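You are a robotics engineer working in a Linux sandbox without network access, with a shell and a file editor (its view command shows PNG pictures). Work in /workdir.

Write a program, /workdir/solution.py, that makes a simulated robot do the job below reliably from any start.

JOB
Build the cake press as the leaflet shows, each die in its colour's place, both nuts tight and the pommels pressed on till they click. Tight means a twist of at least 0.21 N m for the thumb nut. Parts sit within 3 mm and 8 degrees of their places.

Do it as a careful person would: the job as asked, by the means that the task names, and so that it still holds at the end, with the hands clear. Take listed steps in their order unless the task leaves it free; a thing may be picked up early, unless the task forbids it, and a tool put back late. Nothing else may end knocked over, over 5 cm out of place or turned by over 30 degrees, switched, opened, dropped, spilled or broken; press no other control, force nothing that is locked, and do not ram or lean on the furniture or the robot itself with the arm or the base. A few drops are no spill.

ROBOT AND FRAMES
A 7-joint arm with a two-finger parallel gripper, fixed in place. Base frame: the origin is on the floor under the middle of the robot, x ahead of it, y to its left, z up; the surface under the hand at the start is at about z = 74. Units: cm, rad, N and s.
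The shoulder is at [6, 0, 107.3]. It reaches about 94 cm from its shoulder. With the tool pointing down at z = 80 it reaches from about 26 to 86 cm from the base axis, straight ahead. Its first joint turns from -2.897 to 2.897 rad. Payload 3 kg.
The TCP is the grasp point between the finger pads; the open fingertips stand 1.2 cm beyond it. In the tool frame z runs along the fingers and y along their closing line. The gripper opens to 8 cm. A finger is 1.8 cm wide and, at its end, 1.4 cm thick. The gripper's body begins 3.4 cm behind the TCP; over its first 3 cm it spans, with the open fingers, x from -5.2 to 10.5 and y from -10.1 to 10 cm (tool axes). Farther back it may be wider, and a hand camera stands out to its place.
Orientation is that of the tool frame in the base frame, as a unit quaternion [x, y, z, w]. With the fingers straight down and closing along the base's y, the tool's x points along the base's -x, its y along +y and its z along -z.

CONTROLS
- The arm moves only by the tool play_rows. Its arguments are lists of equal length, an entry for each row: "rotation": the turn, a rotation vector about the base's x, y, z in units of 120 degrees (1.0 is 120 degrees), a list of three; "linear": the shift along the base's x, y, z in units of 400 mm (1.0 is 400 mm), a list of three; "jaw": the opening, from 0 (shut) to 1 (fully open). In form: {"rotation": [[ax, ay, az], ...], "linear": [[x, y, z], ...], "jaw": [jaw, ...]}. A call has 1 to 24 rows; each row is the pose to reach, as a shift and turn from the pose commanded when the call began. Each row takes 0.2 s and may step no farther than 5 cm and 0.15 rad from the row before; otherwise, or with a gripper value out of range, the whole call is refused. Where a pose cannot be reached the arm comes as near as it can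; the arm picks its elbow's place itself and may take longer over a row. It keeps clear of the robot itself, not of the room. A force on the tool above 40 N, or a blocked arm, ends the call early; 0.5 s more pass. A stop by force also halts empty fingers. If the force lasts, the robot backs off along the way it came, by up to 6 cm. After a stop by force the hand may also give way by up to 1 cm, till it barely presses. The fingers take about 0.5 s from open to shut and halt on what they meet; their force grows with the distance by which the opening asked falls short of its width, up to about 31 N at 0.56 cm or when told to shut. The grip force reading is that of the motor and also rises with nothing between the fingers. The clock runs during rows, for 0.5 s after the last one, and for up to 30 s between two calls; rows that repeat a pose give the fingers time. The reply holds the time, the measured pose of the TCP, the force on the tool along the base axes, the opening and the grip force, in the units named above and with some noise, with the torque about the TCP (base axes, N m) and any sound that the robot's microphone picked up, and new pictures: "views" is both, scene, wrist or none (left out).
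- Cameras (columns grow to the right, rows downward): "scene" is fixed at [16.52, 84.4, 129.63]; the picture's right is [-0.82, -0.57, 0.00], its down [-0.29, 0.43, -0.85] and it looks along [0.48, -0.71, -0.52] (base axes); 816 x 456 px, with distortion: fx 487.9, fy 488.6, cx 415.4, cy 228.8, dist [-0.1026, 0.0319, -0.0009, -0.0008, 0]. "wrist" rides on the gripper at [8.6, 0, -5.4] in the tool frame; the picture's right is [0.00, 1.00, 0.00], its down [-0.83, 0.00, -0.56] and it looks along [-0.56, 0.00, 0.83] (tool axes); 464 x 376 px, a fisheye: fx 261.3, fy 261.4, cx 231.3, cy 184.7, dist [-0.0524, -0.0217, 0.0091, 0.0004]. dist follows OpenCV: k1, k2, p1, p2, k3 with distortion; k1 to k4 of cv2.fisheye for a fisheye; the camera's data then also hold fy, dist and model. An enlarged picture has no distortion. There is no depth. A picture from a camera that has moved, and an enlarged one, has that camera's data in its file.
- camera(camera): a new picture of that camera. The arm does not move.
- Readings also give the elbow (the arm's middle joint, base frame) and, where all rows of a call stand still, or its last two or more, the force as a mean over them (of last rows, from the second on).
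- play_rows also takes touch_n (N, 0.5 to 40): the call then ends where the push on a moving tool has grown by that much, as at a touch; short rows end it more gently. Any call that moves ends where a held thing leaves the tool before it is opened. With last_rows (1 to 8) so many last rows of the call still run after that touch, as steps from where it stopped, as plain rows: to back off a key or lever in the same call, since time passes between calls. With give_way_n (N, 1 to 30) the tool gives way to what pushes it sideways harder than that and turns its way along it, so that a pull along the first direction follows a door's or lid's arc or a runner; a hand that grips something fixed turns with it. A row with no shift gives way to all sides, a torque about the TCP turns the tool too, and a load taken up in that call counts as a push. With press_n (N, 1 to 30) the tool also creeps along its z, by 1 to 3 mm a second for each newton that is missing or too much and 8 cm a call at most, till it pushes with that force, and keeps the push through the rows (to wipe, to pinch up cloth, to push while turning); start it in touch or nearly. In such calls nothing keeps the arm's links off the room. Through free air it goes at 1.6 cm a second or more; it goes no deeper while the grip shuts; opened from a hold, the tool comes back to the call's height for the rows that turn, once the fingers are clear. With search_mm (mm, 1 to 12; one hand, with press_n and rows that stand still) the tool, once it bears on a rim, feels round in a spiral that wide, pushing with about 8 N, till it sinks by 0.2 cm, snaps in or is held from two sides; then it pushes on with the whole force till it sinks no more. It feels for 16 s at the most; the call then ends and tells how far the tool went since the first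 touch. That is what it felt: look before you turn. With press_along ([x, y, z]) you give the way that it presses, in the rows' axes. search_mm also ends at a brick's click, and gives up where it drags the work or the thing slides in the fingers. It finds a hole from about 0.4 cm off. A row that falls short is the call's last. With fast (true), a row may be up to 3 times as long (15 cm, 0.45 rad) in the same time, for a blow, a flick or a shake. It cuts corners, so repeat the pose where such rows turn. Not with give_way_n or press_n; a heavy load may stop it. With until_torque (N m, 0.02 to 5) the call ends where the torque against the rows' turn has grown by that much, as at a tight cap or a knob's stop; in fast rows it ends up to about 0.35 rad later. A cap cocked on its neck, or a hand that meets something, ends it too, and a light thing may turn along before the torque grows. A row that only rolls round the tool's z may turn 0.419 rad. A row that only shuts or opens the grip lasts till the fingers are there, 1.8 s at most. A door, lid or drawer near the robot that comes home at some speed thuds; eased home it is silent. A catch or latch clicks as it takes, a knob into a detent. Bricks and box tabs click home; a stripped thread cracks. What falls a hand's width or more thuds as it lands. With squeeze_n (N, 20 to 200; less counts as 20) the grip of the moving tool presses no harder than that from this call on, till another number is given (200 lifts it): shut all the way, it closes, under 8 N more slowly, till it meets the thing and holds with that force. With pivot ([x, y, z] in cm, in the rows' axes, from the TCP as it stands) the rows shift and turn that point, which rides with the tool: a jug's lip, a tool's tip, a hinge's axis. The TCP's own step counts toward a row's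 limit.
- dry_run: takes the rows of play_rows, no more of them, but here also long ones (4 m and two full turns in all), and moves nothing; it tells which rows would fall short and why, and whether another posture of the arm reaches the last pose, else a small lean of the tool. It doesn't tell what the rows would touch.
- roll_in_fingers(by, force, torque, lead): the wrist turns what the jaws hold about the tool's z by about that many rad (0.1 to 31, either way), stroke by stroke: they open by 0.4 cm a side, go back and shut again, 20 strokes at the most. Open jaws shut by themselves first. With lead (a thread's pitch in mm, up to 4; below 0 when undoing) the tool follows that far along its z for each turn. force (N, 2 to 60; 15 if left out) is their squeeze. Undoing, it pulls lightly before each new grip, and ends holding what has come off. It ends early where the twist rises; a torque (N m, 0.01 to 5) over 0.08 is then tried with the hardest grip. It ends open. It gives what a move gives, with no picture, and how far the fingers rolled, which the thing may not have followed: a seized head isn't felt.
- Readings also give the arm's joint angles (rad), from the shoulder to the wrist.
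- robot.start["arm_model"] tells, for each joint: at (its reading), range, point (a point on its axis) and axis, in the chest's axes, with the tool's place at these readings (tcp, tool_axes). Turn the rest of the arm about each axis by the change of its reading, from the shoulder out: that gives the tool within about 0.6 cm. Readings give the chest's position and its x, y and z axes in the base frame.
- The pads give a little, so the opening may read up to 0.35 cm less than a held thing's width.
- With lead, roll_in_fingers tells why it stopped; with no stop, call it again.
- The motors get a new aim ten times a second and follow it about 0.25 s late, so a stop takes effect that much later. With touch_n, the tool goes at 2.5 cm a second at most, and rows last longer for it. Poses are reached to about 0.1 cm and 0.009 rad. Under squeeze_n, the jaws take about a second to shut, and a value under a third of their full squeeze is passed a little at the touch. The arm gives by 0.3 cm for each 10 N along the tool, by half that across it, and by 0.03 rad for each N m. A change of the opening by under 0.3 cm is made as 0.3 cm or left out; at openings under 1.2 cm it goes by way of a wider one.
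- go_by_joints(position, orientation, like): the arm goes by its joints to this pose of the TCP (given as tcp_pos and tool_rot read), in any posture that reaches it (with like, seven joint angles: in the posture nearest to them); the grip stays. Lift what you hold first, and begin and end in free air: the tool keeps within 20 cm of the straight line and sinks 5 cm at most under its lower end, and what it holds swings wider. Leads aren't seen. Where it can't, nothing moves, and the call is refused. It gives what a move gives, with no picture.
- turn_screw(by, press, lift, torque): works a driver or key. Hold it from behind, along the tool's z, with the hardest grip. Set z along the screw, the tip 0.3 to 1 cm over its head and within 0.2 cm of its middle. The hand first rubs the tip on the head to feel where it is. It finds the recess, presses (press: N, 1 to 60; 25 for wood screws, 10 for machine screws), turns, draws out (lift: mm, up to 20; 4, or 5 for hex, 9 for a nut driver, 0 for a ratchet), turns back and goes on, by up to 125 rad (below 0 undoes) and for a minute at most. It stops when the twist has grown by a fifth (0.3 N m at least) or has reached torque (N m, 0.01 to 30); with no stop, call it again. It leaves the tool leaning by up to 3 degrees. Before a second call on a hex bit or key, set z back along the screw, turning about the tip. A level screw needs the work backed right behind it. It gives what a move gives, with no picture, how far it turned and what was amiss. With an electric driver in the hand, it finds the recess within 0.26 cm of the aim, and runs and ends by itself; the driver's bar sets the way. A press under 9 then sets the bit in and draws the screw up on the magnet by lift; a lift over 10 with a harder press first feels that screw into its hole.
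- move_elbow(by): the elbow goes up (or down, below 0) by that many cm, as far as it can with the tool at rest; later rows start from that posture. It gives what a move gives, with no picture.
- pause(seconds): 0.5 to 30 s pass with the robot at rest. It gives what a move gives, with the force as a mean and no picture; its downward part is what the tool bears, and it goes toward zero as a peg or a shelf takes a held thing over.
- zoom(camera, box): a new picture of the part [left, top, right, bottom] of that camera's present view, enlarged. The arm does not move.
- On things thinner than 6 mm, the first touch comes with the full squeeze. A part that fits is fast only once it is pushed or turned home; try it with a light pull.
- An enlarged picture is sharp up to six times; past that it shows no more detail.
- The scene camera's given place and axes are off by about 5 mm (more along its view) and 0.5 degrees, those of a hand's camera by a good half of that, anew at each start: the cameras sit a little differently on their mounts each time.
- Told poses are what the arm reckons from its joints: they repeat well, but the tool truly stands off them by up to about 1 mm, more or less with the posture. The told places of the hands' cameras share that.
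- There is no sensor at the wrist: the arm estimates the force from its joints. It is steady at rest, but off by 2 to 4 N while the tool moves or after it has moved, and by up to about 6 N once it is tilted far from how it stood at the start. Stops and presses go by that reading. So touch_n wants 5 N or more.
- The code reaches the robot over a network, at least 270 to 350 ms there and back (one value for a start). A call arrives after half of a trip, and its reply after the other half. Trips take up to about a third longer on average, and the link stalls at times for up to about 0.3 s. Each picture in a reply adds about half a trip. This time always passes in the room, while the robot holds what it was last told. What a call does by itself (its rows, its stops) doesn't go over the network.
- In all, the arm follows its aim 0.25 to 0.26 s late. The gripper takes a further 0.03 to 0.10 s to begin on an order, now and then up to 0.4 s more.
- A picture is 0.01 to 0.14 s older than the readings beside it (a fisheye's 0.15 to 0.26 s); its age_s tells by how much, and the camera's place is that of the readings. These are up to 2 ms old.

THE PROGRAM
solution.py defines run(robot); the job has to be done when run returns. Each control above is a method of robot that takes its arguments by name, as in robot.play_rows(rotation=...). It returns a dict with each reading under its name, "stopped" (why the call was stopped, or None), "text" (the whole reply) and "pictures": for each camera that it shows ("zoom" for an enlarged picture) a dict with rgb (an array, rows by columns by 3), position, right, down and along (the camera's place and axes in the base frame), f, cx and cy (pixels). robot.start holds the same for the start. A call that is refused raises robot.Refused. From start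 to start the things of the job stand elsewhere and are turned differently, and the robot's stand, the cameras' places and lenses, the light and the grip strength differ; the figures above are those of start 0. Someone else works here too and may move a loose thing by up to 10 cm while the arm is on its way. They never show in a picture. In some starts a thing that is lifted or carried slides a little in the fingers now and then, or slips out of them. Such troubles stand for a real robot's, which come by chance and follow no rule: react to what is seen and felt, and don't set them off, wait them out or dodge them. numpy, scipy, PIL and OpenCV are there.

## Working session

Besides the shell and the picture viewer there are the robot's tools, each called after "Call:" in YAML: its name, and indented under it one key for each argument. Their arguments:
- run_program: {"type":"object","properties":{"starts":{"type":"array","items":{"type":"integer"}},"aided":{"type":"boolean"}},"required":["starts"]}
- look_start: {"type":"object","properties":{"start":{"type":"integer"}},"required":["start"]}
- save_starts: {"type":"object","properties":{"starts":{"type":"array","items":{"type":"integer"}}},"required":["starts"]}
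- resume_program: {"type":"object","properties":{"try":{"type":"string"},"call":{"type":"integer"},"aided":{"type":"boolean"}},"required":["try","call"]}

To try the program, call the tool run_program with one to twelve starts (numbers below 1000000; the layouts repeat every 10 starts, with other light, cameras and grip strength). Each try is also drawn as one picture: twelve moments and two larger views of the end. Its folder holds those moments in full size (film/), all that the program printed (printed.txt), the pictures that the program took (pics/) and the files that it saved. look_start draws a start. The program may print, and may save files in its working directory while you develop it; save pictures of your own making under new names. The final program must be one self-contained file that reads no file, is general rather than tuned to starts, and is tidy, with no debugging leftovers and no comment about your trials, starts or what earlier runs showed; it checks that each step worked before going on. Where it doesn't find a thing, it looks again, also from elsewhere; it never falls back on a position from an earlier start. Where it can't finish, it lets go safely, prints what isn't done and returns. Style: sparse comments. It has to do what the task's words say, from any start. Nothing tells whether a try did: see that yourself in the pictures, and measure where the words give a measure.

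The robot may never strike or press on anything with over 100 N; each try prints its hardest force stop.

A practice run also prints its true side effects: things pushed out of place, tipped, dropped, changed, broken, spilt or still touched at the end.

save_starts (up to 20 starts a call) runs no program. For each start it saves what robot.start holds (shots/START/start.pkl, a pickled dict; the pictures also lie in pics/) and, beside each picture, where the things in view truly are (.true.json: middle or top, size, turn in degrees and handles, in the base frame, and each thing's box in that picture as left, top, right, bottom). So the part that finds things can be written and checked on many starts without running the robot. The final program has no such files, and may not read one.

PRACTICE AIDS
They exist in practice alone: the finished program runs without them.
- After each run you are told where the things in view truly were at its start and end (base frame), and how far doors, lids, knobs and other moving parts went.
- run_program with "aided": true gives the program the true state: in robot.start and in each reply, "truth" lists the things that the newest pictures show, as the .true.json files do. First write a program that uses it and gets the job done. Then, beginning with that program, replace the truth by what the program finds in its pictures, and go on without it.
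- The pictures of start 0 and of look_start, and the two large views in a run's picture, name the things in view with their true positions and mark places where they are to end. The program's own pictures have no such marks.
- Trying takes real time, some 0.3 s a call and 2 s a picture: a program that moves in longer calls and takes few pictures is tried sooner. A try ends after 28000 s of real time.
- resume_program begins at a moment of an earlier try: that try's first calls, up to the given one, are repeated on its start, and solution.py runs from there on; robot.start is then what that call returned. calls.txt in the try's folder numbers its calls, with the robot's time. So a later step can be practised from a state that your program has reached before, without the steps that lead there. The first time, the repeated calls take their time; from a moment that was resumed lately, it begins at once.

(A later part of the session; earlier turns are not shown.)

```bash
cd /workdir; cat src/d_*.py src/e_*.py src/f_*.py
```

```text
# Pictures and the fitting of shapes to them.

class View:
    """An enlarged (pinhole) picture; hidden(points) tells what the hand covers."""
    MIX = np.array([[0.3, 0.5, 0.2], [1.2, -1.2, 0], [0.45, 0.45, -0.9]], np.float32)

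    def __init__(self, picture, pose, hidden=None):
        self.rgb = np.asarray(picture['rgb'], np.float32)
        self.pose, self.f = pose, picture['f']
        self.centre = np.array([picture['cx'], picture['cy']]) - 0.5
        self.size = np.array(self.rgb.shape[1::-1])
        self.hidden = hidden or (lambda points: np.zeros(len(points), bool))
        self.sharp = cv2.GaussianBlur(self.rgb, (0, 0), 0.9) @ self.MIX.T
        self.blurred = {}

    def project(self, points):
        c = self.pose.into(points)
        return c[..., :2] / np.maximum(c[..., 2:], 1e-3) * self.f + self.centre

    def shows(self, points, margin=4):
        uv = self.project(points)
        return ((uv > margin) & (uv < self.size - 1 - margin)).all(-1)

    def sample(self, image, points):
        uv = self.project(points).astype(np.float32)
        return cv2.remap(image, uv[..., 0], uv[..., 1], cv2.INTER_LINEAR, borderMode=cv2.BORDER_REPLICATE)

    def pixel(self, point):
        return float(self.pose.into(point)[..., 2].mean() / self.f)

    def cover(self, outline):
        """From now on, what lies behind this outline counts as hidden."""
        hull, hidden = cv2.convexHull(self.project(outline).astype(np.int32)), self.hidden
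        mask = cv2.fillConvexPoly(np.zeros(self.rgb.shape[:2], np.uint8), hull, 1)
        cv2.polylines(mask, [hull], True, 1, int(0.25 / self.pixel(outline)) + 1)
        self.hidden = lambda points: hidden(points) | (self.sample(mask, points[None])[0] > 0)

    def edges(self, shape, pose):
        points, normals = shape.edges(pose.into(self.pose.p))
        points, normals = pose.out(points), normals @ pose.R.T
        seen = self.shows(points) & ~self.hidden(points)
        return points[seen], normals[seen]

    def slopes(self, blur):
        if blur not in self.blurred:
            soft = cv2.GaussianBlur(self.sharp, (0, 0), blur)
            self.blurred[blur] = [g * (blur + 1) / (soft[..., :1] + 20) for g in np.gradient(soft, axis=(0, 1))]
        return self.blurred[blur]

    def match(self, shape, pose, shifts, step):
        """How well the shape's edges lie on the picture's, for each shift."""
        points, normals = self.edges(shape, pose)
        if len(points) < 12:
            return np.zeros(len(shifts))
        thin = 1 + len(points) // 260
        points, normals = points[::thin], normals[::thin]
        blur = max(round(0.55 * step / self.pixel(points), 1), 0.8)
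        places = points + shifts[:, None]
        gy, gx = (self.sample(slope, places) for slope in self.slopes(blur))
        nx, ny = unit(normals @ self.pose.R[:, :2]).T[..., None]
        force = np.linalg.norm(gx * nx + gy * ny, axis=2) - np.linalg.norm(gx * ny - gy * nx, axis=2)
        force = np.maximum(force, 0) * self.shows(places, 0)
        return (force / (force + 0.07)).mean(1)

    def offsets(self, points, normals, reach):
        """Distance to the picture's edge along each normal, and that edge's weight."""
        pixel = self.pixel(points)
        steps = np.arange(-2 * reach - 3, 2 * reach + 4) / 2
        tangents = unit(np.cross(normals, points - self.pose.p))
        line = points[:, None] + normals[:, None] * (steps * pixel)[:, None]
        values = sum(self.sample(self.sharp, line + tangents[:, None] * k * pixel) for k in (-1.5, 0, 1.5)) / 3
        slope = np.linalg.norm(values[:, 2:] - values[:, :-2], axis=2) / (values[..., 0].mean(1, keepdims=True) + 20)
        before, here, after = slope[:, :-2], slope[:, 1:-1], slope[:, 2:]
        steps = steps[2:-2]
        peaks = np.where((here >= before) & (here > after), here, 0)
        pick = np.arange(len(points)), np.argmax(peaks * np.exp(-0.5 * (steps / (0.7 * reach)) ** 2), 1)
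        bend = np.minimum(before[pick] - 2 * here[pick] + after[pick], -1e-9)
        fine = np.clip(0.5 * (before[pick] - after[pick]) / bend, -1, 1)
        force = np.maximum(peaks[pick] - 0.008, 0)
        return (steps[pick[1]] + fine / 2) * pixel, force / (force + 0.03)


def robust(rows, offsets, weights, prior, drift, tolerance):
    """Least squares that drops outliers; prior holds each unknown's spread about -drift."""
    step = np.zeros(rows.shape[1])
    for limit in (3, 2, 1.4, 1, 1):
        miss = (offsets - rows @ step) / (limit * tolerance)
        w = weights * np.maximum(1 - miss ** 2, 0) ** 2 / tolerance ** 2
        step = np.linalg.solve(rows.T * w @ rows + np.diag(prior ** -2.0),
                               rows.T @ (w * offsets) - drift / prior ** 2)
    return step


def fit(views, shape, pose, spread, frame=np.eye(3), reaches=(5, 4, 3, 2, 2)):
    """Refines a pose. spread: how far it may shift and turn along the frame's axes.
    Returns the pose and the share of the shape's edges that the pictures bear out."""
    prior, drift, support = np.maximum(np.array(spread, float), 1e-5), np.zeros(6), 0.0
    for reach in reaches:
        found = []
        for view in views:
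            points, normals = view.edges(shape, pose)
            if len(points) >= 12:
                offsets, weights = view.offsets(points, normals, max(reach, int(2 * shape.rough / view.pixel(points))))
                rows = np.hstack([normals @ frame, np.cross(points - pose.p, normals) @ frame])
                found.append((rows, offsets, weights, np.full(len(points), view.pixel(points))))
        if not found:
            return pose, 0.0
        rows, offsets, weights, pixel = (np.concatenate(f) for f in zip(*found))
        step = robust(rows, offsets, weights, prior, drift, np.maximum(pixel * (0.8 + 0.4 * reach), 2.5 * shape.rough))
        pose, drift = pose.moved(frame @ step[:3], frame @ step[3:]), drift + step
        close = np.abs(offsets - rows @ step) < np.maximum(1.1 * pixel, 0.015 + shape.rough)
        support = float(np.mean(close * np.minimum(2.5 * weights, 1)))
    return pose, support


def search(view, shape, poses, spread, axes, step, frame=np.eye(3)):
    """Tries the poses over a grid of (direction, reach) axes and refines the best places."""
    shifts = grid(*((way, reach, step) for way, reach in axes))
    scores = np.array([view.match(shape, pose, shifts, step) for pose in poses])
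    results, top = [], scores.max()
    for _ in range(3):
        i, k = np.unravel_index(scores.argmax(), scores.shape)
        if scores[i, k] < 0.75 * top:
            break
        results.append(fit([view], shape, poses[i].moved(shifts[k]), spread, frame))
        scores[max(i - 1, 0):i + 2, np.linalg.norm(shifts - shifts[k], axis=1) < 1.8 * step] = 0
    return max(results, key=lambda r: r[1])


class Ground:
    """A wide view redrawn from straight above, for finding things on the table."""
    CELL = 0.14

    def __init__(self, view, table):
        self.view, self.table, self.z = view, table, table + 1.6
        rays = np.c_[(corners([((0, 0), view.size)]) - view.centre) / view.f, np.ones(4)] @ view.pose.R.T
        feet = view.pose.p + rays * ((self.z - view.pose.p[2]) / np.minimum(rays[:, 2:], -0.4))
        xs, ys = np.meshgrid(*(np.arange(a, b, self.CELL) for a, b in zip(feet.min(0)[:2], feet.max(0))))
        self.points = np.dstack([xs, ys, np.full_like(xs, self.z)])
        self.inside = view.shows(self.points, 2)
        rgb = cv2.GaussianBlur(view.sample(view.rgb, self.points), (0, 0), 0.7)
        logs = np.log(rgb + 8)
        tint = np.dstack([-np.diff(logs), logs[..., 1]])
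        woody = self.inside & self.within(tint, ((0.06, 0.45), (0.15, 0.65), ANY))
        self.tint = tint - np.median(tint[woody if woody.any() else self.inside], 0)
        self.wood = self.inside & self.within(self.tint, ((-0.12, 0.16), (-0.13, 0.2), (-1.0, 0.6)))
        soft = rgb @ View.MIX.T
        gy, gx = np.gradient(soft, axis=(0, 1))
        slope = np.sqrt((gx * gx + gy * gy).sum(2)) + 1e-6
        weight = self.inside / (slope * (slope + 0.05 * (soft[..., 0] + 20)))
        self.grain = (gx * gx - gy * gy).sum(2) * weight, (2 * gx * gy).sum(2) * weight

    @staticmethod
    def within(tint, ranges):
        low, high = np.array(ranges).T
        return ((tint > low) & (tint < high)).all(-1)

    def scale(self, height):
        return (self.view.pose.p[2] - self.z) / (self.view.pose.p[2] - self.table - height)

    def foot(self, point, height):
        return level(self.view.pose.p + (point - self.view.pose.p) / self.scale(height), self.table)

    def rounds(self):
        """(score, kind, place) of every circle with the size and colour of a round part."""
        found = []
        for kind in ROUND:
            radius = kind.face[0] * self.scale(kind.face[1]) / self.CELL
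            y, x = np.mgrid[2 * (slice(-int(radius + 3), int(radius + 3) + 1),)]
            r = np.hypot(x, y) + 1e-9
            ring = np.exp(-((r - radius) ** 2))
            ring /= ring.sum() * r * r
            score = sum(cv2.filter2D(g, -1, ring * k, borderType=cv2.BORDER_CONSTANT)
                        for g, k in zip(self.grain, (x * x - y * y, 2 * x * y)))
            spokes = heading(np.arange(32) * np.pi / 16)[:, :2]
            for at in np.argwhere((score > 0.42) & (score == ndimage.maximum_filter(score, 15))):
                face, around = (tuple(np.clip(np.rint(at + spokes * d), 0, np.array(score.shape) - 1).astype(int).T)
                                for d in (0.68 * radius, radius + 1.0 / self.CELL))
                if (self.inside[face].all() and self.wood[around].mean() > 0.4
                        and self.within(np.median(self.tint[face], 0), kind.tint)):
                    found.append((float(score[tuple(at)]), kind, self.foot(self.points[tuple(at)], kind.face[1])))
        return sorted(found, key=lambda f: -f[0])

    def slab(self, kind):
        """Score and pose of the patch that looks most like a long part."""
        coarse = 3
        mask = (self.within(self.tint, kind.tint) & self.inside).astype(np.float32)
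        mask = cv2.blur(mask, (coarse, coarse))[::coarse, ::coarse]
        cell = coarse * self.CELL / self.scale(kind.face[1])
        half = int((kind.length / 2 + 3) / cell)
        y, x = np.mgrid[-half:half + 1, -half:half + 1] * cell
        best = (0.0, None)
        for yaw in np.radians(np.arange(0, 180, 2)):
            u, v = x * np.cos(yaw) + y * np.sin(yaw), y * np.cos(yaw) - x * np.sin(yaw)
            out = np.maximum(np.abs(u) - kind.length / 2, np.abs(v) - kind.width / 2)
            holes = (np.hypot(wrap(u, PITCH), v) < kind.face[0]) & (np.abs(u) < 1.5 * PITCH)
            body = (out < 0) & ~holes
            around = (out < 1.5) & ~body
            score = cv2.filter2D(mask, -1, body / body.sum() - around / around.sum(), borderType=cv2.BORDER_CONSTANT)
            i, j = np.unravel_index(score.argmax(), score.shape)
            if score[i, j] > best[0]:
                place = self.foot(self.points[coarse * i, coarse * j], kind.face[1])
                best = float(score[i, j]), Pose(place + (kind.face[1] - kind.height) * Z, turn(yaw * Z))
        return best

    def cells(self, points):
        eye = self.view.pose.p
        drawn = eye + (points - eye) * self.scale(points[..., 2:] - self.table)
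        return ((drawn - self.points[0, 0])[..., :2] / self.CELL).astype(np.float32)

    def bare(self, points):
        """For points of the table top: whether they are in view, and whether wood shows there."""
        cells = self.cells(points)
        return (cv2.remap(m.astype(np.float32), cells, None, cv2.INTER_LINEAR) > 0.5 for m in (self.inside, self.wood))

    def patches(self, kind, where, known):
        """Places of patches, of about a part's colour, that are neither wood nor one of the known things."""
        odd = (self.inside & ~self.wood & where).astype(np.uint8)
        for thing in known:
            hull = cv2.convexHull(self.cells(thing.points())).astype(np.int32)
            cv2.polylines(cv2.fillConvexPoly(odd, hull, 0), [hull], True, 0, 5)
        labels, count = ndimage.label(ndimage.binary_dilation(odd, iterations=3))
        coloured, places = self.within(self.tint, kind.tint) | (kind is TUBES), []
        for label in range(1, count + 1):
            patch = (labels == label) & (odd > 0)
            middle = self.points[patch].mean(0)
            if 0.8 < patch.sum() * self.CELL ** 2 < 45 and coloured[patch].mean() > 0.2:
                places += [self.foot(middle, 1.3)] * (not self.view.hidden(middle[None])[0])
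        return places


class Arm:
    """Moves the hand. A stance is radius, bearing, height, twist against the bearing, and lean (x, y)."""
    UPPER_ARM, FOREARM, CRANK, OFFSET, FLANGE = 32.7, 39.3, 0.212, 8.8, 20.7
    TWISTS = np.radians([-102, 192])

    def __init__(self, robot):
        self.robot, self.reading, self.jaw = robot, robot.start, 8.0
        self.aim, self.loaded, self.sounds, self.shunned = self.pose, False, '', []
        self.shoulder = np.add(robot.start['chest position'], robot.start['arm_model']['point'][1])

    @property
    def pose(self):
        return Pose(np.array(self.reading['tcp_pos'], float), Rotation.from_quat(self.reading['tool_rot']).as_matrix())

    @property
    def opening(self):
        return self.reading['opening']

    def bearing(self, point):
        return float(np.arctan2(point[1] - self.shoulder[1], point[0] - self.shoulder[0]))

    def stance(self, pose):
        lean, bearing = swing(-Z, pose.R[:, 2]), self.bearing(pose.p)
        twist = Pose(pose.p, turn(-lean) @ pose.R @ DOWN).yaw - bearing
        middle = self.TWISTS.mean()
        return np.array([apart(pose.p, self.shoulder), bearing, pose.p[2], middle + wrap(twist - middle), *lean[:2]])

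    def posed(self, stance):
        radius, bearing, z, twist, *lean = stance
        return Pose(level(self.shoulder + radius * heading(bearing), z),
                    turn([*lean, 0]) @ turn((bearing + twist) * Z) @ DOWN)

    def at(self, point, twist=0.0, lean=0.0):
        """The hand at a point; with a lean above 0 the fingers point away from the robot."""
        bearing = self.bearing(point)
        return self.posed([apart(point, self.shoulder), bearing, point[2], twist,
                           *lean * heading(bearing - np.pi / 2)[:2]])

    def posture(self, pose):
        """With the elbow up: the wrist's centre, the forearm's direction, and that from the wrist to the tool's axis."""
        along = pose.R[:, 2]
        wrist = flange = pose.p - self.FLANGE * along
        for _ in range(4):
            line = wrist - self.shoulder
            span, ahead = np.linalg.norm(line), unit(level(line, 0))
            cosine = (span ** 2 + self.FOREARM ** 2 - self.UPPER_ARM ** 2) / (2 * span * self.FOREARM)
            slope = np.arcsin(line[2] / span) - np.arccos(min(cosine, 1)) - self.CRANK
            forearm = ahead * np.cos(slope) + Z * np.sin(slope)
            out = unit(forearm - (forearm @ along) * along)
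            out *= np.copysign(1, out @ ahead)
            wrist = flange - self.OFFSET * out
        return wrist, forearm, out

    def limbs(self, pose):
        """The forearm's direction, and the front ends of it and of the lobe on its left.
        A wrist that is nearly straight also rolls, to share the hand's twist."""
        wrist, forearm, out = self.posture(pose)
        along, ends = pose.R[:, 2], []
        for roll in (0, 0.4 * np.sign(0.8 - self.stance(pose)[3])) if forearm @ out < 0.5 else (0,):
            rolled = turn(roll * along) @ out
            ends += [wrist + self.OFFSET * (out - rolled) + left * np.cross(rolled, along) for left in (0, 7.5)]
        return forearm, np.array(ends)

    def reaches(self, pose, spare=0.0):
        wrist, forearm, out = self.posture(pose)
        x, y, _ = -out @ pose.R
        twists = np.array([self.stance(pose)[3], np.arctan2(y, x)])
        return (21.5 + spare < np.linalg.norm(wrist - self.shoulder) < 71.8 - spare
                and (np.abs(wrap(twists - self.TWISTS.mean())) < np.ptp(self.TWISTS) / 2).all()
                and (pose.R[2, 2] < -0.995 or forearm @ out > 0.15)
                and not any(np.less(pose.gap(bad), (1.5, 0.3)).all() for bad in self.shunned))

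    @contextmanager
    def trying(self, goal):
        """A pose on the way to which the arm is stopped is not chosen again."""
        try:
            yield
        except Stopped:
            self.shunned.append(goal)
            raise

    def ask(self, control, **arguments):
        try:
            return getattr(self.robot, control)(**arguments)
        except self.robot.Refused as refusal:
            raise Trouble(f'{control} was refused: {refusal}') from None

    def call(self, control, **arguments):
        self.reading = self.ask(control, **arguments)
        self.aim = self.pose
        self.sounds += str(self.reading.get('heard', ''))
        if self.loaded and (self.opening < 0.4 or 'left the tool' in str(self.reading['stopped'])):
            self.loaded = False
            raise Trouble('the part slipped out of the fingers')
        return self.reading['stopped']

    def play(self, poses, **options):
        """Runs through the poses, one a row. Returns why it was stopped, or None."""
        for first in range(0, len(poses), 24):
            rows, aim = poses[first:first + 24], self.aim
            stopped = self.call('play_rows', linear=[((row.p - aim.p) / 40).tolist() for row in rows],
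                                rotation=[(turn_of(row.R @ aim.R.T) / np.radians(120)).tolist() for row in rows],
                                jaw=[self.jaw / 8] * len(rows), **options)
            if stopped:
                return stopped
            if 'press_n' not in options:
                if np.greater(self.pose.gap(rows[-1]), (1.0, 0.07)).any():
                    return 'it fell short'
                # The joints move in small steps, so a reading only nudges the belief in what was commanded.
                self.aim = rows[-1].toward(self.pose, 0.25 if first + 24 >= len(poses) else 0)
        return None

    def follow(self, path, step=4.5, **options):
        """Goes along a path with a soft start and end, by at most step cm a row."""
        path = [self.aim, *path]
        marks = np.cumsum([0] + [max(np.divide(a.gap(b), (step, min(0.04 * step + 0.01, 0.135)))) + 1e-9
                                 for a, b in zip(path, path[1:])])
        count = int(np.ceil(marks[-1])) + (2 if step > 1 else 0)
        speeds = np.minimum(np.minimum(np.arange(count) + 1, count - np.arange(count)), 2 if step > 1 else 1)
        places = np.interp(np.cumsum(speeds) / speeds.sum() * marks[-1], marks, np.arange(len(path)))
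        legs = np.minimum(places.astype(int), len(path) - 2)
        return self.play([path[i].toward(path[i + 1], s - i) for i, s in zip(legs, places)], **options)

    def go(self, *path, step=4.5):
        stopped = self.follow(path, step)
        if stopped:
            raise Stopped(f'the arm was stopped: {stopped}')

    def creep(self, goal):
        """Goes slowly, and no further than to a touch."""
        if self.follow([goal], 0.5, touch_n=12):
            raise Stopped('the hand met something on its way')

    def grip(self, opening):
        self.jaw = float(np.clip(opening, 0, 8))
        self.play([self.aim] * 4)

    def raise_elbow(self):
        if abs(self.reading['joint angles'][2]) > 0.45:
            self.call('move_elbow', by=25)
```

```bash
cd /workdir; cat src/g_*.py src/h_*.py src/i_*.py
```

```text
def hand_boxes(opening):
    """Fingers, body, cable box, camera, its stalk and wrist, as (low, high) corners in the tool frame."""
    w = opening / 2
    fingers = [box for side in (1, -1) for box in (((-0.9, side * w, -0.6), (0.9, side * (w + 1.4), 1.2)),
                                                   ((-1.1, side * w, -3.4), (1.1, side * (w + 2.5), -0.6)))]
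    return np.sort(fingers + [((-2.1, -10.3, -10.3), (2.1, 10.3, -3.3)), ((-5.3, -1.7, -10), (-2, 1.7, -4.2)),
                              ((7, -1.3, -10), (10.9, 1.3, -4.3)), ((2, -1.3, -10), (7.5, 1.3, -6)),
                              ((-5, -5, -28), (5, 5, -10))], axis=1)


@dataclass(eq=False)
class Thing:
    kind: Kind
    pose: Pose
    fitted: bool = False
    stray: bool = False   # it may have fallen or been knocked, so it may lie any way up
    support: float = 1.0

    @property
    def middle(self):
        return self.pose.out(self.kind.height / 2 * Z)

    @property
    def fallen(self):
        return self.pose.tilt > 0.3

    def outline(self):
        """Points all over it that the hand must keep off, in its own frame."""
        kind = self.kind
        if not kind.length:
            return kind.shape.rings()
        top = grid((X, kind.length / 2, kind.length / 30), (Y, kind.width / 2, kind.width / 6)) + kind.height * Z
        if kind is STAND:
            return np.vstack([top, POST.rings() + SPAN * X, POST.rings() - SPAN * X])
        return np.vstack([top, top - kind.height * Z])

    def points(self):
        return self.pose.out(self.outline())

    def covers(self, points, margin):
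        kind = self.kind
        if kind.length:
            local = np.abs(self.pose.into(points))
            return (local[..., 0] < kind.length / 2 + margin) & (local[..., 1] < kind.width / 2 + margin)
        reach = max(kind.shape.radius, kind.height / 2 * np.sin(self.pose.tilt))
        return np.linalg.norm((points - self.middle)[..., :2], axis=-1) < reach + margin


class Room:
    """What stands where: the parts, and whatever else hides the table's wood."""
    CELL = 0.5

    def __init__(self, arm, table):
        self.arm, self.table, self.things = arm, table, []
        reach = np.arange(-110, 110, self.CELL)
        self.cells = np.dstack([*np.meshgrid(reach, reach), np.zeros((len(reach),) * 2)]) + level(arm.shoulder, 0)
        self.seen, self.wood = np.zeros((2, *self.cells.shape[:2]), bool)
        self.clutter = np.zeros((0, 3))

    def learn(self, ground):
        seen, wood = ground.bare(self.cells + self.table * Z)
        self.seen |= seen
        self.wood |= wood
        known = np.any([self.under(thing) for thing in self.things], 0)
        depth = ndimage.distance_transform_edt(self.seen & ~self.wood & ~known) * self.CELL
        depth = np.where(depth > 0.6, ndimage.maximum_filter(depth, 3), 0)
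        depth[np.linalg.norm(self.cells - level(self.arm.shoulder, 0), axis=2) < 40] = 0
        cells, depth = self.cells[::3, ::3], ndimage.maximum_filter(depth, 2)[::3, ::3]
        self.clutter = (cells + (self.table + np.minimum(2.5 * depth, 26))[..., None] * Z)[depth > 0]

    def under(self, thing):
        return thing.covers(self.cells + self.table * Z, 1.5)

    def enter(self, thing):
        if thing and not any(np.linalg.norm(thing.middle - other.middle) < 1.5 for other in self.things):
            self.things.append(thing)

    def strike(self, thing):
        self.things = [other for other in self.things if other is not thing]
        self.wood |= self.under(thing)

    def loose(self, kind):
        return [thing for thing in self.things if thing.kind is kind and not thing.fitted]

    def lacks(self, kind):
        return sum(thing.kind is kind for thing in self.things) < kind.count

    def wooden(self, points):
        cells = np.rint((points - self.cells[0, 0]) / self.CELL).astype(int).clip(0, len(self.cells) - 1)
        return self.wood[cells[..., 1], cells[..., 0]]

    def open_table(self):
        """A function that tells how far points lie from all things and from the rim of the wood."""
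        rim = self.cells[ndimage.binary_dilation(self.wood) & ~self.wood]
        tree = cKDTree(np.vstack([rim, self.obstacles()])[:, :2])
        return lambda points: (tree.query(points[:, :2])[0] * self.wooden(points)).min()

    def obstacles(self, but=(), unknown=True):
        return np.vstack([self.clutter[:None if unknown else 0]] + [t.points() for t in self.things if t not in but])

    @contextmanager
    def imagining(self, added, removed=()):
        things, self.things = self.things, [t for t in self.things if t not in removed] + added
        yield
        self.things = things

    def clearance(self, pose, boxes, points):
        """Distance from the hand, with all that lies behind it, and from the forearm to the points."""
        local = pose.into(points)
        local = local[(np.abs(local[:, :2]) < 24).all(1) & (local[:, 2] > -30)]
        outside = np.maximum(np.maximum(boxes[:, :1] - local, local - boxes[:, 1:]), 0)
        outside[..., 2] = np.maximum(local[:, 2] - boxes[:, 1:, 2], 0)
        forearm, ends = self.arm.limbs(pose)
        away = points[points[:, 2] > ends[:, 2].min() - 10] - ends[:, None]
        away -= np.clip(away @ forearm, -25, 0)[..., None] * forearm
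        return min(np.linalg.norm(outside, axis=2).min(initial=20), np.linalg.norm(away, axis=2).min(initial=30) - 5.8)

    def best(self, choices, boxes, but=(), margin=0.15, spare=0.0):
        """Of (pose, cost) choices, the one in reach that leaves the hand most room; None if none is safe."""
        known, unknown, scored = self.obstacles(but, False), self.clutter, []
        hull = corners(boxes)
        for pose, cost in choices:
            lowest = pose.out(hull)[:, 2].min()
            if lowest > self.table + 0.08 and self.arm.reaches(pose, spare):
                room = self.clearance(pose, boxes, known[known[:, 2] > lowest - 0.03])
                if room > margin:
                    doubt = min(self.clearance(pose, boxes, unknown), 3)
                    scored.append((2 * np.sqrt(min(room, 1.8)) + np.sqrt(doubt) - cost, pose))
        return max(scored, key=lambda s: s[0])[1] if scored else None

    def lifted(self, pose, boxes, points, margin, floor=0.0):
        """The pose, raised until the boxes are margin from the points and floor above the table."""
        pose = pose.moved(max(self.table + floor - pose.out(corners(boxes))[:, 2].min(), 0) * Z)
        points = points[np.linalg.norm((points - pose.p)[:, :2], axis=1) < 45]
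        while pose.p[2] < self.table + 36 and self.clearance(pose, boxes, points) < margin:
            pose = pose.moved(Z)
        return pose

    def route(self, stops, boxes, points, margin, floor):
        """Poses from above the first stop to above the last that pass over everything."""
        stops, stances = [self.arm.stance(stop) for stop in stops], []
        for a, b in zip(stops, stops[1:]):
            change = np.abs(b - a) * [1, max(a[0], b[0]), 0, 14, 20, 20]
            stances += list(np.linspace(a, b, int(np.linalg.norm(change) / 2) + 1, endpoint=False))
        stances = np.array(stances + stops[-1:])
        for stance in stances:
            stance[2] = self.lifted(self.arm.posed(stance), boxes, points, margin, floor).p[2]
        heights, order = ndimage.maximum_filter1d(stances[:, 2], 3), np.arange(len(stances))
        stances[:, 2] = (heights - 1.5 * np.abs(order - order[:, None])).max(1)
        return [self.arm.posed(stance) for stance in stances]


class Eye:
    """The wrist camera."""
    WIDE = (110, 8, 354, 252)

    def __init__(self, arm):
        self.arm, picture = arm, arm.robot.start['pictures']['wrist']
        self.lens = np.array([[picture['f'], 0, picture['cx']], [0, picture['fy'], picture['cy']], [0, 0, 1]])
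        self.distortion, self.size = np.array(picture['dist'], float), np.array(np.shape(picture['rgb'])[1::-1])
        told = self.told(picture)
        self.axes = arm.pose.R.T @ told.R
        self.mount = Pose(told.into(picture['position']))

    def told(self, picture):
        """The camera's told axes, set at the TCP."""
        axes = Rotation.from_matrix(np.array([picture['right'], picture['down'], picture['along']]).T)
        return Pose(self.arm.pose.p, axes.as_matrix())

    @property
    def in_tool(self):
        return Pose(np.zeros(3), self.axes) @ self.mount

    def look(self, points=None):
        """An enlarged picture of the points, or a wide one."""
        hand, box = self.arm.pose, self.WIDE
        if points is not None:
            rays = (hand @ self.in_tool).into(points)
            rays[:, 2] = np.maximum(rays[:, 2], 0.3 * np.linalg.norm(rays, axis=1))
            uv = cv2.fisheye.projectPoints(rays[None], np.zeros(3), np.zeros(3), self.lens, self.distortion)[0][0]
            low, high = (np.clip(corner, 4, self.size - 4) for corner in (uv.min(0), uv.max(0)))
            half = np.clip((high - low).max() / 2, 36, 150)
            middle = np.clip((low + high) / 2, half, self.size - half)
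            box = (*(middle - half), *(middle + half))
        picture = self.arm.ask('zoom', camera='wrist', box=[float(side) for side in box])['pictures']['zoom']
        boxes = hand_boxes(self.arm.opening)[:6] + [[-0.08], [0.08]]
        eye = self.in_tool.p

        def hidden(places):
            rays = hand.into(places) - eye
            cuts = (boxes[:, :, None] - eye) / np.where(np.abs(rays) < 1e-9, 1e-9, rays)
            enter, leave = cuts.min(1).max(-1), cuts.max(1).min(-1)
            return ((enter < np.minimum(leave, 1)) & (leave > 0)).any(0)

        return View(picture, self.told(picture) @ self.mount, hidden)

    def calibrate(self, sights, base):
        """Finds the camera's mount and the base's pose from (view, base as fitted in it) pairs."""
        cuts = []
        for view, pose in sights:
            points, normals = view.edges(BASE, pose)
            offsets, weights = view.offsets(points, normals, 2)
            good = (weights > 0.4) & (np.abs(offsets) < view.pixel(points))
            planes = normals[good] @ view.pose.R
            marks = view.pose.into(points + normals * offsets[:, None])[good]
            cuts.append((view.pose, pose.into(points[good]), planes, (planes * marks).sum(1)))

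        def poses(x):
            return Pose(x[:3], turn(x[3:6] / 20)), base.moved([x[6], x[7], 0], x[8] / 20 * Z)

        def misses(x):
            error, pose = poses(x)
            return np.concatenate([((camera @ error).into(pose.out(points)) * planes).sum(1) - depths
                                   for camera, points, planes, depths in cuts] + [0.05 * x])

        result = least_squares(misses, np.zeros(9), loss='soft_l1', f_scale=0.03)
        error, pose = poses(result.x)
        self.mount = self.mount @ error
        return pose, float(np.median(np.abs(result.fun)))


class Bench:
    """Gets about over the table and finds things on it."""

    def __init__(self, robot):
        self.arm = Arm(robot)
        self.eye = Eye(self.arm)
        self.room = Room(self.arm, 74.0)
        self.base = self.held = None
        self.surveyed = False

    def boxes(self):
        load = [(self.held.points().min(0), self.held.points().max(0))] if self.held else []
        return np.array([*hand_boxes(max(self.arm.opening, self.arm.jaw)), *load])

    def travel(self, goal, via=()):
        """Goes over everything to the goal; what is left of the way down near things is felt."""
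        limits = self.boxes(), self.room.obstacles(), 2.0, 5.0 if self.held else 11.3
        near = self.room.lifted(goal, *limits)
        self.arm.go(*self.room.route([self.arm.aim, *via, goal], *limits), near, step=3.0 if self.held else 4.5)
        if near.p[2] > goal.p[2] + 0.01:
            self.arm.creep(goal)

    def all_round(self, point):
        """Choices of the hand's turn at a point, the middling ones first."""
        return [(self.arm.at(point, twist), 0.1 * abs(twist - 0.3) + 0.2 * (twist > 2.9))
                for twist in np.radians(np.arange(-100, 191, 5))]

    def wide_view(self, pose):
        self.travel(pose)
        self.arm.raise_elbow()
        return Ground(self.eye.look(), self.room.table)

    def overview(self, radius, bearing):
        """A wide picture from high up, with the camera at this radius."""
        pose = self.arm.at(level(self.arm.shoulder + radius * heading(bearing), 0), lean=np.radians(-10))
        return self.wide_view(pose.moved(level(pose.p, self.room.table + 45) - pose.out(self.eye.in_tool.p)))

    def look_over(self, place):
        """A wide picture of the table round a place."""
        arm, room = self.arm, self.room
        radius = np.clip(apart(place, arm.shoulder) - 9, 30, 72)
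        spot = level(arm.shoulder + radius * heading(arm.bearing(place)), room.table + 27)
        return self.wide_view(room.lifted(arm.at(spot), self.boxes(), room.obstacles(), 3))

    def tour(self, shift=0.0):
        """The places from which overviews show the whole table."""
        middle = self.arm.bearing(self.base.pose.p) + shift
        return [(radius, middle + np.radians(angle))
                for radius, angles in ((27, (-50, 0, 50)), (58, (56, 28, 0, -28, -56))) for angle in angles]

    def find_base(self):
        start, best = np.clip(self.arm.bearing(self.arm.pose.p), -0.9, 0.9) * 0.6, (0.0, None)
        self.arm.go(self.arm.pose.moved(max(self.room.table + 38 - self.arm.pose.p[2], 0) * Z))
        for radius, step in itertools.product((50, 30), (0, -1, 1, -2, 2, -3, 3)):
            ground = self.overview(radius, start + 0.5 * step * (1 if start > 0 else -1))
            best = max(best, ground.slab(STAND), key=lambda found: found[0])
            if best[0] > 0.75:
                break
        if best[0] < 0.5:
            raise Trouble('the base was not found')
        self.base = Thing(STAND, best[1])
        self.room.things = [self.base]

    def see_base(self, shape, pose, reach, spin):
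        view = self.eye.look(Thing(STAND, pose).points())
        return view, *search(view, shape, pose.spun(spin, 0.012), [1, 1, 0.5, 0.01, 0.01, 0.03],
                             [(X, reach), (Y, reach)], 0.15)

    def gauge(self):
        """Finds the base, feels how high it is, and calibrates the camera on it."""
        self.find_base()
        arm, base = self.arm, self.base
        self.travel(arm.at(base.pose.p - 4 * heading(arm.bearing(base.pose.p)) + 32 * Z))
        sights = [self.see_base(BASE, base.pose.moved(0, spin * Z), 1.5, 0.048) for spin in (0, np.pi)]
        _, pose, support = max(sights, key=lambda sight: sight[2])
        if support < 0.4:
            raise Trouble('the base does not look as the leaflet shows it')
        base.pose = Pose(pose.p, turn(pose.yaw * Z))
        base.pose.p[2] = self.feel(base.pose.out([0, 2.5, 0]))
        self.room.table = base.pose.p[2] - BASE_THICK
        sights = []
        for twist, along, height in ((-90, 0, 19), (-45, 6, 28), (0, -9, 19), (0, 9, 19), (0, 0, 32),
                                     (45, -6, 28), (90, 0, 19), (135, 6, 24), (180, -6, 19)):
            goal = arm.at(base.pose.out([along, 0, height]), np.radians(twist))
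            goal = goal.moved(3 * goal.R[:, 0])
            if arm.reaches(goal, 1):
                self.travel(goal)
                view, pose, support = self.see_base(BASE, base.pose, 0.9, 0.012)
                sights += [(view, pose)] * (support > 0.45)
        if len(sights) < 5:
            raise Trouble('the camera could not be calibrated')
        base.pose, miss = self.eye.calibrate(sights, base.pose)
        note('calibrated', len(sights), miss, self.eye.in_tool.p, np.degrees(turn_of(self.eye.mount.R)), base.pose.p, np.degrees(base.pose.yaw))

    def feel(self, point):
        """Touches a level face with the shut fingertips and returns its height."""
        arm = self.arm
        goal = self.room.best(self.all_round(point + 1.4 * Z), hand_boxes(0))
        if not goal:
            raise Trouble('the base is out of reach')
        arm.grip(0)
        self.travel(goal.moved(0.8 * Z))
        touched = arm.follow([goal.moved(-1.0 * Z)], 0.08, touch_n=5)
        height = arm.pose.p[2] - 1.2
        note('feel', touched, arm.pose.p, arm.reading['wrist_force'], point)
        arm.go(goal.moved(4 * Z))
        arm.jaw = 8.0
        if not touched:
            raise Trouble('the base was not felt where it was seen')
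        return height

    def follow_base(self):
        """Finds the base anew, in case it has been shifted with what is on it."""
        arm, old = self.arm, self.base.pose
        _, pose = self.overview(max(apart(old.p, arm.shoulder) - 14, 27), arm.bearing(old.p)).slab(STAND)
        if not pose or apart(pose.p, old.p) > 15:
            raise Trouble('the base was not found again')
        pose, views = Pose(level(pose.p, old.p[2]), turn(wrap(pose.yaw - old.yaw, np.pi) * Z) @ old.R), []
        for twist, reach, spin in ((0, 1.8, 0.06), (np.pi, 0.45, 0.012)):
            goal = arm.at(pose.p + 26 * Z, twist)
            self.travel(goal.moved(3 * goal.R[:, 0]))
            view, pose, _ = self.see_base(BASE_RIM, pose, reach, spin)
            pose = Pose(level(pose.p, old.p[2]), turn(pose.yaw * Z))
            views.append(view)
        pose, support = fit(views, BASE_RIM, pose, [1, 1, 0, 0, 0, 0.03])
        note('base again', support, pose.p - old.p, np.degrees(pose.yaw - old.yaw))
        if support < 0.4:
            raise Trouble('the base was not found again')
        if np.greater(pose.gap(old), (0.08, 0.006)).any():
            for thing in self.room.things:
                if thing.fitted or thing is self.base:
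                    thing.pose = pose @ old.inverse() @ thing.pose

    def inspect(self, kinds, place, least=0.45):
        """Looks closely at a place on the table and returns the part that is there, or None.
        At first all parts stand upright; one that turns up later may lie any way up."""
        stray = self.surveyed
        reach = max(1.5, kinds[0].height / 3) if stray else 0.9
        extent = np.vstack([ball(place + k.height / 2 * Z, 0.9 + k.shape.radius) for k in kinds]
                           + [ball(place + k.height * Z, 1.4) for k in kinds]
                           + [ball(place + Z, reach + max(k.shape.radius, k.height / 2)) for k in kinds if stray])
        view, fits = self.eye.look(extent), []
        for kind in kinds:
            for tilt in kind.rests if stray else (0,):
                count = int(14 * max(kind.shape.radius, kind.height / 2)) + 6 if tilt % 180 else 1
                poses = [kind.resting(place, turn(2 * np.pi * i / count * Z) @ turn(np.radians(tilt) * Y))
                         for i in range(count)]
                pose, support = search(view, kind.shape, poses, [1, 1, 0.08, 0, 0, 0.2 * (count > 1)],
                                       [(X, reach), (Y, reach)], reach / 9)
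                evidence = (support - 0.45) * len(view.edges(kind.shape, pose)[0])
                fits.append((evidence, Thing(kind, pose, stray=stray, support=support)))
        note('inspect', place, [(t.kind.name, round(np.degrees(t.pose.tilt)), round(t.support, 2), round(e)) for e, t in fits])
        _, thing = max(fits, key=lambda f: f[0])
        return thing if thing.support > least else None

    def take_stock(self, ground):
        """Brings the room up to date with a wide picture."""
        room, sightings, tried = self.room, ground.rounds(), []
        for kind in filter(room.lacks, (PLATE, BAR)):
            score, pose = ground.slab(kind)
            room.things += [Thing(kind, pose)] * (score > 0.72)
        for thing in [t for t in room.things if self.surveyed and t.kind in ROUND and not t.fitted and not t.stray]:
            there = any(kind is thing.kind and apart(place, thing.pose.p) < 1 for _, kind, place in sightings)
            if not there and ground.view.shows(thing.points(), 12).all():
                room.strike(thing)
                room.enter(self.inspect([thing.kind], thing.pose.p))
        for score, _, place in sightings:
            if score < 0.52 or any(t.covers(place, 0.3) for t in room.things) or any(apart(place, p) < 2 for p in tried):
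                continue
            tried.append(place)
            kinds = list(dict.fromkeys(k for s, k, p in sightings if apart(p, place) < 1.2 and s > score - 0.15))
            if not self.surveyed or room.wooden(place):
                room.enter(self.inspect(kinds, place))
            elif any(map(room.lacks, kinds)):
                room.enter(self.inspect(kinds, place, 0.7))
        for kind in filter(room.lacks, ROUND if self.surveyed else ()):
            for place in ground.patches(kind, room.wooden(ground.points), room.things):
                if room.lacks(kind):
                    room.enter(self.inspect([kind], place, 0.5))
        room.learn(ground)

    def survey(self):
        """Looks over the whole table, a second time if a part is lacking, and keeps the best finds of each kind."""
        room = self.room
        for shift in (0, 0.25):
            for stop in self.tour(shift) if any(map(room.lacks, (*ROUND, PLATE, BAR))) else ():
                self.take_stock(self.overview(*stop))
        for kind in ROUND:
            for thing in sorted(room.loose(kind), key=lambda t: -t.support)[kind.count:]:
                note('pruned', kind.name, thing.pose.p, thing.support)
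                room.things.remove(thing)
        self.surveyed = True
```

```bash
cd /workdir; cat src/j_*.py
```

```text
class Handler(Bench):
    """Picks parts up, stands them upright and sets them down."""
    # How far the hand can lean next to the table, with its camera or with its cable box downward.
    LEANS = {1: np.radians(29), -1: np.radians(49)}

    def __init__(self, robot):
        super().__init__(robot)
        self.kept_clear = []

    def refind(self, thing):
        """Looks over the place where a part was last seen, and returns it as it lies now."""
        room, place = self.room, level(thing.middle, self.room.table)
        ground = self.look_over(place)
        if thing.kind.length or thing.stray:
            room.strike(thing)
        if thing.stray:
            room.enter(self.inspect([thing.kind], place))
        self.take_stock(ground)
        if not room.loose(thing.kind):
            raise Trouble(f'the {thing.kind.name} is no longer where it was seen')
        return min(room.loose(thing.kind), key=lambda t: apart(t.middle, place))

    def hunt(self, kind):
        """Looks over the table, the nearest places first, until a loose part of this kind shows."""
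        arm = self.arm
        here = arm.pose.out(self.eye.in_tool.p) - arm.shoulder
        for stop in sorted(self.tour() + self.tour(0.25), key=lambda s: apart((s[0] + 10) * heading(s[1]), here)):
            self.take_stock(self.overview(*stop))
            if self.room.loose(kind):
                return
        raise Trouble(f'no {kind.name} was found')

    def gape(self, kind):
        return min(kind.width + (2.2 if kind is PLUNGERS else 1.5), 8)

    def standing_grasps(self, thing):
        """Sets of (pose, cost) choices: upright first, then leaning more and more."""
        kind, arm = thing.kind, self.arm
        point = thing.pose.p + (kind.tips + 1.2) * Z
        if kind.length:
            twists = thing.pose.yaw - arm.bearing(point) + np.pi * np.arange(-2, 3)
            for lean in (0, 0.06, -0.06):
                yield [(arm.at(point, twist, lean), 0.1 * abs(twist - 0.3)) for twist in twists if -2 < twist < 3.5]
            return
        upright = self.all_round(point)
        yield upright
        # At the end of the arm's reach the hand stays short, and takes the part with its very tips.
        for lean, short in ((0.14, 0), (0.26, 0), (0.38, 0), (0.52, 0), (0.52, 0.5), (0.65, 0), (0.65, 0.5),
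                            (0.65, 0.9), (0.77, 0.9)):
            point = thing.pose.p + max(kind.tips + 0.9, 0.2 + 1.2 * np.cos(lean) + 0.9 * np.sin(lean)) * Z
            yield [(Pose(point - side * short * hand.R[:, 0], hand.R @ turn(side * lean * Y)), cost - side * 0.7 * lean)
                   for hand, cost in upright for side in (1, -1)]

    def fallen_grasps(self, thing):
        """Choices that lean toward the part's top end, so that the hand can turn it upright."""
        tilt, axis, choices = thing.pose.tilt, thing.pose.R[:, 2], []
        waist = thing.pose.out(thing.kind.waist * Z)
        bearings = np.radians(np.arange(0, 360, 15)) if tilt > 2.9 else [np.arctan2(axis[1], axis[0])]
        for bearing, (side, most) in itertools.product(bearings, self.LEANS.items()):
            wanted = most * min(tilt / sum(self.LEANS.values()), 1)
            for lean in np.linspace(0, wanted, 7):
                R = turn((bearing + np.pi * (side > 0)) * Z) @ DOWN @ turn(-side * lean * Y)
                height = max(waist[2], self.room.table + 0.15 + 1.2 * np.cos(lean) + 0.9 * np.sin(lean))
                choices.append((Pose(level(waist, height), R), 12 * (wanted - lean)))
        yield choices

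    def grasp_for(self, thing, margin=0.15):
        boxes = hand_boxes(self.gape(thing.kind))
        sets = self.fallen_grasps if thing.fallen else self.standing_grasps
        return next(filter(None, (self.room.best(choices, boxes, [thing], margin, spare)
                                  for spare in (0.5, 0) for choices in sets(thing))), None)

    def sight(self, thing, reach):
        """Fits a part that lies on the table in a close picture."""
        kind, pose, axes = thing.kind, thing.pose, [(X, reach), (Y, reach)]
        view = self.eye.look(np.vstack([thing.points() + shift for shift in ball(0 * Z, reach + 0.3)]))
        if not kind.length:
            lying = 0.3 < pose.tilt < 2.9
            return search(view, kind.shape, pose.spun(0.3 * lying, 0.1),
                          [1, 1, 0.02 if thing.fallen else 0.1, 0, 0, 0.2 * lying], axes, 0.07)
        found = search(view, kind.shape, pose.spun(0.048, 0.012), [1, 1, 0.1, 0, 0, 0.04], axes, 0.12)
        if found[1] < 0.7:
            # After a fall it may lie higher or lower, or with one end on something.
            poses = [spun for rise in grid((Z, 1.2, 0.6)) for tipped in pose.moved(rise).spun(0.06, 0.03, pose.R[:, 1])
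                     for spun in tipped.spun(0.06, 0.02)]
            found = max(found, search(view, kind.shape, poses, [1, 1, 0.5, 0.04, 0.04, 0.04], axes, 0.2),
                        key=lambda f: f[1])
        return found

    def retreat(self, thing, hand):
        """How far the hand has to draw back for the fingertips to be clear of a part."""
        if hand.R[2, 2] > -0.9 or thing.fallen:
            return 3.0
        return thing.kind.height - thing.kind.tips

    def pick(self, thing):
        arm, room, kind = self.arm, self.room, thing.kind
        arm.jaw = self.gape(kind)
        for rise, reach in ((9, 1.3), (1.2, 0.5)) if kind.length else ((1.2, 0.9),):
            grasp = self.grasp_for(thing)
            if not grasp:
                raise Trouble(f'the hand cannot get at the {kind.name}')
            back = Pose(-(self.retreat(thing, grasp) + rise) * Z)
            with arm.trying(grasp):
                self.travel(grasp @ back)
            pose, support = self.sight(thing, reach)
            note('sight', kind.name, support, pose.p - thing.pose.p, np.degrees(turn_of(pose.R @ thing.pose.R.T)), np.degrees(arm.stance(grasp)[3:]))
            if support < 0.5:
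                thing.stray = not kind.length
                raise Trouble(f'the {kind.name} is no longer where it was seen')
            grasp, thing.pose = pose @ thing.pose.inverse() @ grasp, pose
        with arm.trying(grasp):
            arm.go(grasp @ back, step=1)
            arm.creep(grasp)
        arm.grip(0)
        note('grip', arm.opening, arm.reading['grasp_force'])
        if not -0.4 < arm.opening - kind.width < 0.2:
            thing.stray = not kind.length
            arm.grip(self.gape(kind))
            raise Trouble(f'the grasp missed the {kind.name}')
        inside = arm.pose.inverse() @ thing.pose
        self.held, arm.loaded = Thing(kind, inside.moved(-inside.out(kind.waist * Z)[1] * Y), stray=thing.stray), True
        room.strike(thing)
        if kind is PLATE and room.lacks(REST) and thing.pose.p[2] > room.table + 0.6:
            room.things.append(Thing(REST, thing.pose.moved(-REST.height * Z)))
        arm.creep(grasp.moved(1.5 * Z))
        self.check_hold()

    def check_hold(self, strict=True, also=()):
        """Measures how the part sits in the fingers; returns the picture, which also shows the given points."""
        held, kind, hand = self.held, self.held.kind, self.arm.pose
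        points, (x, y, z) = held.points(), hand.R.T
        view = self.eye.look(np.vstack([*(hand.out(points + shift) for shift in ball(0 * Z, 0.5)), *also]))
        spread = [0.3, 0.1, 0.3, 0.01, 0.06, 0.02 * bool(kind.length)]
        pose, support = search(view, kind.shape, [hand @ held.pose], spread, [(x, 0.5), (z, 0.5)], 0.06, hand.R)
        if support < 0.65:
            poses = [tipped @ held.pose for tipped in hand.spun(0.5, 0.04 if kind.length else 0.1, y)]
            slid = search(view, kind.shape, poses, spread, [(x, 1.5), (z, 1.5)], 0.1, hand.R)
            pose, support = slid if slid[1] > support + 0.08 else (pose, support)
        inside = hand.inverse() @ pose
        note('hold', kind.name, support, inside.p, inside.p - held.pose.p, np.degrees(turn_of(inside.R @ held.pose.R.T)), self.arm.opening)
        if support > 0.4 and self.arm.opening > kind.width - 0.5:
            held.pose = inside
        elif strict:
            raise Trouble(f'the {kind.name} does not sit right in the fingers')
        return view

    def holds_well(self):
        """Whether the part stands in line with the fingers and about where they took it."""
        pose, kind = self.held.pose, self.held.kind
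        x, _, z = pose.into(0 * Z)
        return pose.R[2, 2] < -0.998 and abs(x) < 0.8 and -0.3 < z - kind.tips - 1.2 < 0.6

    def holding(self, pose):
        """The hand's pose that puts the held part at this pose."""
        return pose @ self.held.pose.inverse()

    def let_go(self, fitted):
        arm, held = self.arm, self.held
        thing = Thing(held.kind, arm.pose @ held.pose, fitted)
        self.held, arm.loaded = None, False
        self.room.things.append(thing)
        arm.grip(min(arm.opening + 1.2, 8))
        arm.creep(arm.aim @ Pose(-(self.retreat(thing, arm.aim) + 0.8) * Z))
        return thing

    def ways_down(self):
        """The held part's turn as it can be set down, and as it will then come to rest; the most upright first."""
        held, kind, hand = self.held, self.held.kind, self.arm.pose
        upright = turn(np.arctan2(-hand.R[0, 1], hand.R[1, 1]) * Z) @ DOWN
        hull, ways = corners(hand_boxes(self.arm.opening)), []
        for lean in np.radians(np.arange(-75, 75.1, 0.5)):
            pose = kind.resting(0 * Z, upright @ turn(lean * Y) @ held.pose.R)
            rest = min(np.radians(kind.rests), key=lambda tilt: abs(tilt - pose.tilt))
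            if abs(pose.tilt - rest) < 0.28 and self.holding(pose).out(hull)[:, 2].min() > 0.1:
                side = unit(np.cross(Z, pose.R[:, 2]))
                ways.append((rest, abs(pose.tilt - rest), pose.R, turn((rest - pose.tilt) * side) @ pose.R))
        ways.sort(key=lambda way: way[:2])
        return [way[2:] for _, same in itertools.groupby(ways, lambda way: way[0]) for way in list(same)[:36:9]]

    def place_for(self, R, settled):
        """A free place for the held part, turned by R, from which the hand can take it well in its turn."""
        arm, room, kind = self.arm, self.room, self.held.kind
        here, free, choices = level((arm.pose @ self.held.pose).p, room.table), room.open_table(), []
        outline = self.held.outline()[::3] @ R.T if kind.length else np.zeros((1, 3))
        plain = self.holding(Pose(here, R)).R[2, 2] < -0.99 and settled[2, 2] > 0.99
        spins = (0, -0.2, 0.2, -0.5, 0.5) if kind.length else (0,) if plain else np.arange(-5, 7) * np.pi / 6
        for place in here + grid((X, 45, 1.5), (Y, 45, 1.5)):
            for spin in spins if 33 < apart(place, arm.shoulder) < 75 else ():
                spun = turn((arm.bearing(place) - arm.bearing(here) + spin) * Z)
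                gap = free(place + outline @ spun.T) - (0 if kind.length else kind.shape.radius)
                if gap > 1.5:
                    choices.append((0.1 * apart(place, here) + abs(spin) / 2 - min(gap, 5 if plain else 11), place, spun))
        choices = sorted(choices, key=lambda choice: choice[0])
        boxes = hand_boxes(self.gape(kind))
        with room.imagining(self.press_before(kind)):
            for margin in (1.5, 0.3):
                usable = ((place, spun) for _, place, spun in choices[:2000]
                          if room.best([(self.holding(kind.resting(place, spun @ R)), 0)], boxes, margin=margin))
                for place, spun in itertools.islice(usable, 80):
                    thing = Thing(kind, kind.resting(place, spun @ settled))
                    choices_then = next(self.fallen_grasps(thing) if thing.fallen else self.standing_grasps(thing))
                    if (room.best([choice for choice in choices_then if choice[1] < 1], boxes, margin=margin)
                            and all(room.clearance(g, hand_boxes(8), thing.points()) > 1 for g in self.kept_clear)):
                        return kind.resting(place, spun @ R), thing
        return None

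    def press_before(self, kind):
        return []

    def park(self):
        """Sets the held part down on a free place, as nearly upright as the hand can turn it."""
        arm, room = self.arm, self.room
        found = next(filter(None, (self.place_for(*way) for way in self.ways_down())), None)
        if not found:
            raise Trouble(f'there is no free place for the {self.held.kind.name}')
        pose, settled = found
        settled.stray = not settled.kind.length and (self.held.stray or pose.tilt > 0.1)
        hand = self.holding(pose)
        note('park', pose.p, np.degrees(pose.tilt), np.degrees(settled.pose.tilt), np.degrees(arm.stance(hand)[3:]))
        with arm.trying(hand):
            self.travel(hand.moved(1.5 * Z))
        self.check_hold(strict=False)
        arm.follow([hand.moved(-2.4 * Z)], 0.16, touch_n=5)
        note('set down', (arm.pose @ self.held.pose).p - pose.p, arm.reading['stopped'], arm.reading['joint angles'])
        thing = self.let_go(False)
        thing.pose, thing.stray = settled.pose.moved(level(thing.pose.p - pose.p, 0)), settled.stray
        return thing

    def take(self, thing):
        """Picks a part up, having first moved aside the loose parts that keep the hand from it."""
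        room, thing = self.room, self.refind(thing)
        if not self.grasp_for(thing):
            others = [t for t in room.things if t is not thing and not t.fitted and t.kind not in (STAND, REST)]
            with room.imagining([], others):
                self.kept_clear = list(filter(None, [self.grasp_for(thing)]))
            for grasp, other in itertools.product(self.kept_clear, others):
                if room.clearance(grasp, hand_boxes(self.gape(thing.kind)), other.points()) < 0.4 and self.grasp_for(other):
                    note('clear way', other.kind.name, other.pose.p)
                    self.pick(self.refind(other))
                    self.park()
            self.kept_clear, thing = [], self.refind(thing)
        self.pick(thing)

    def fetch(self, kind):
        """Ends with a part of this kind held well."""
        for _ in range(6):
            if not self.room.loose(kind):
                self.hunt(kind)
            self.take(min(self.room.loose(kind), key=lambda t: (
                not self.grasp_for(t), t.fallen, apart(t.middle, self.base.pose.p))))
            if self.holds_well():
                return
            self.park()
        raise Trouble(f'the {kind.name} could not be stood upright')
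```

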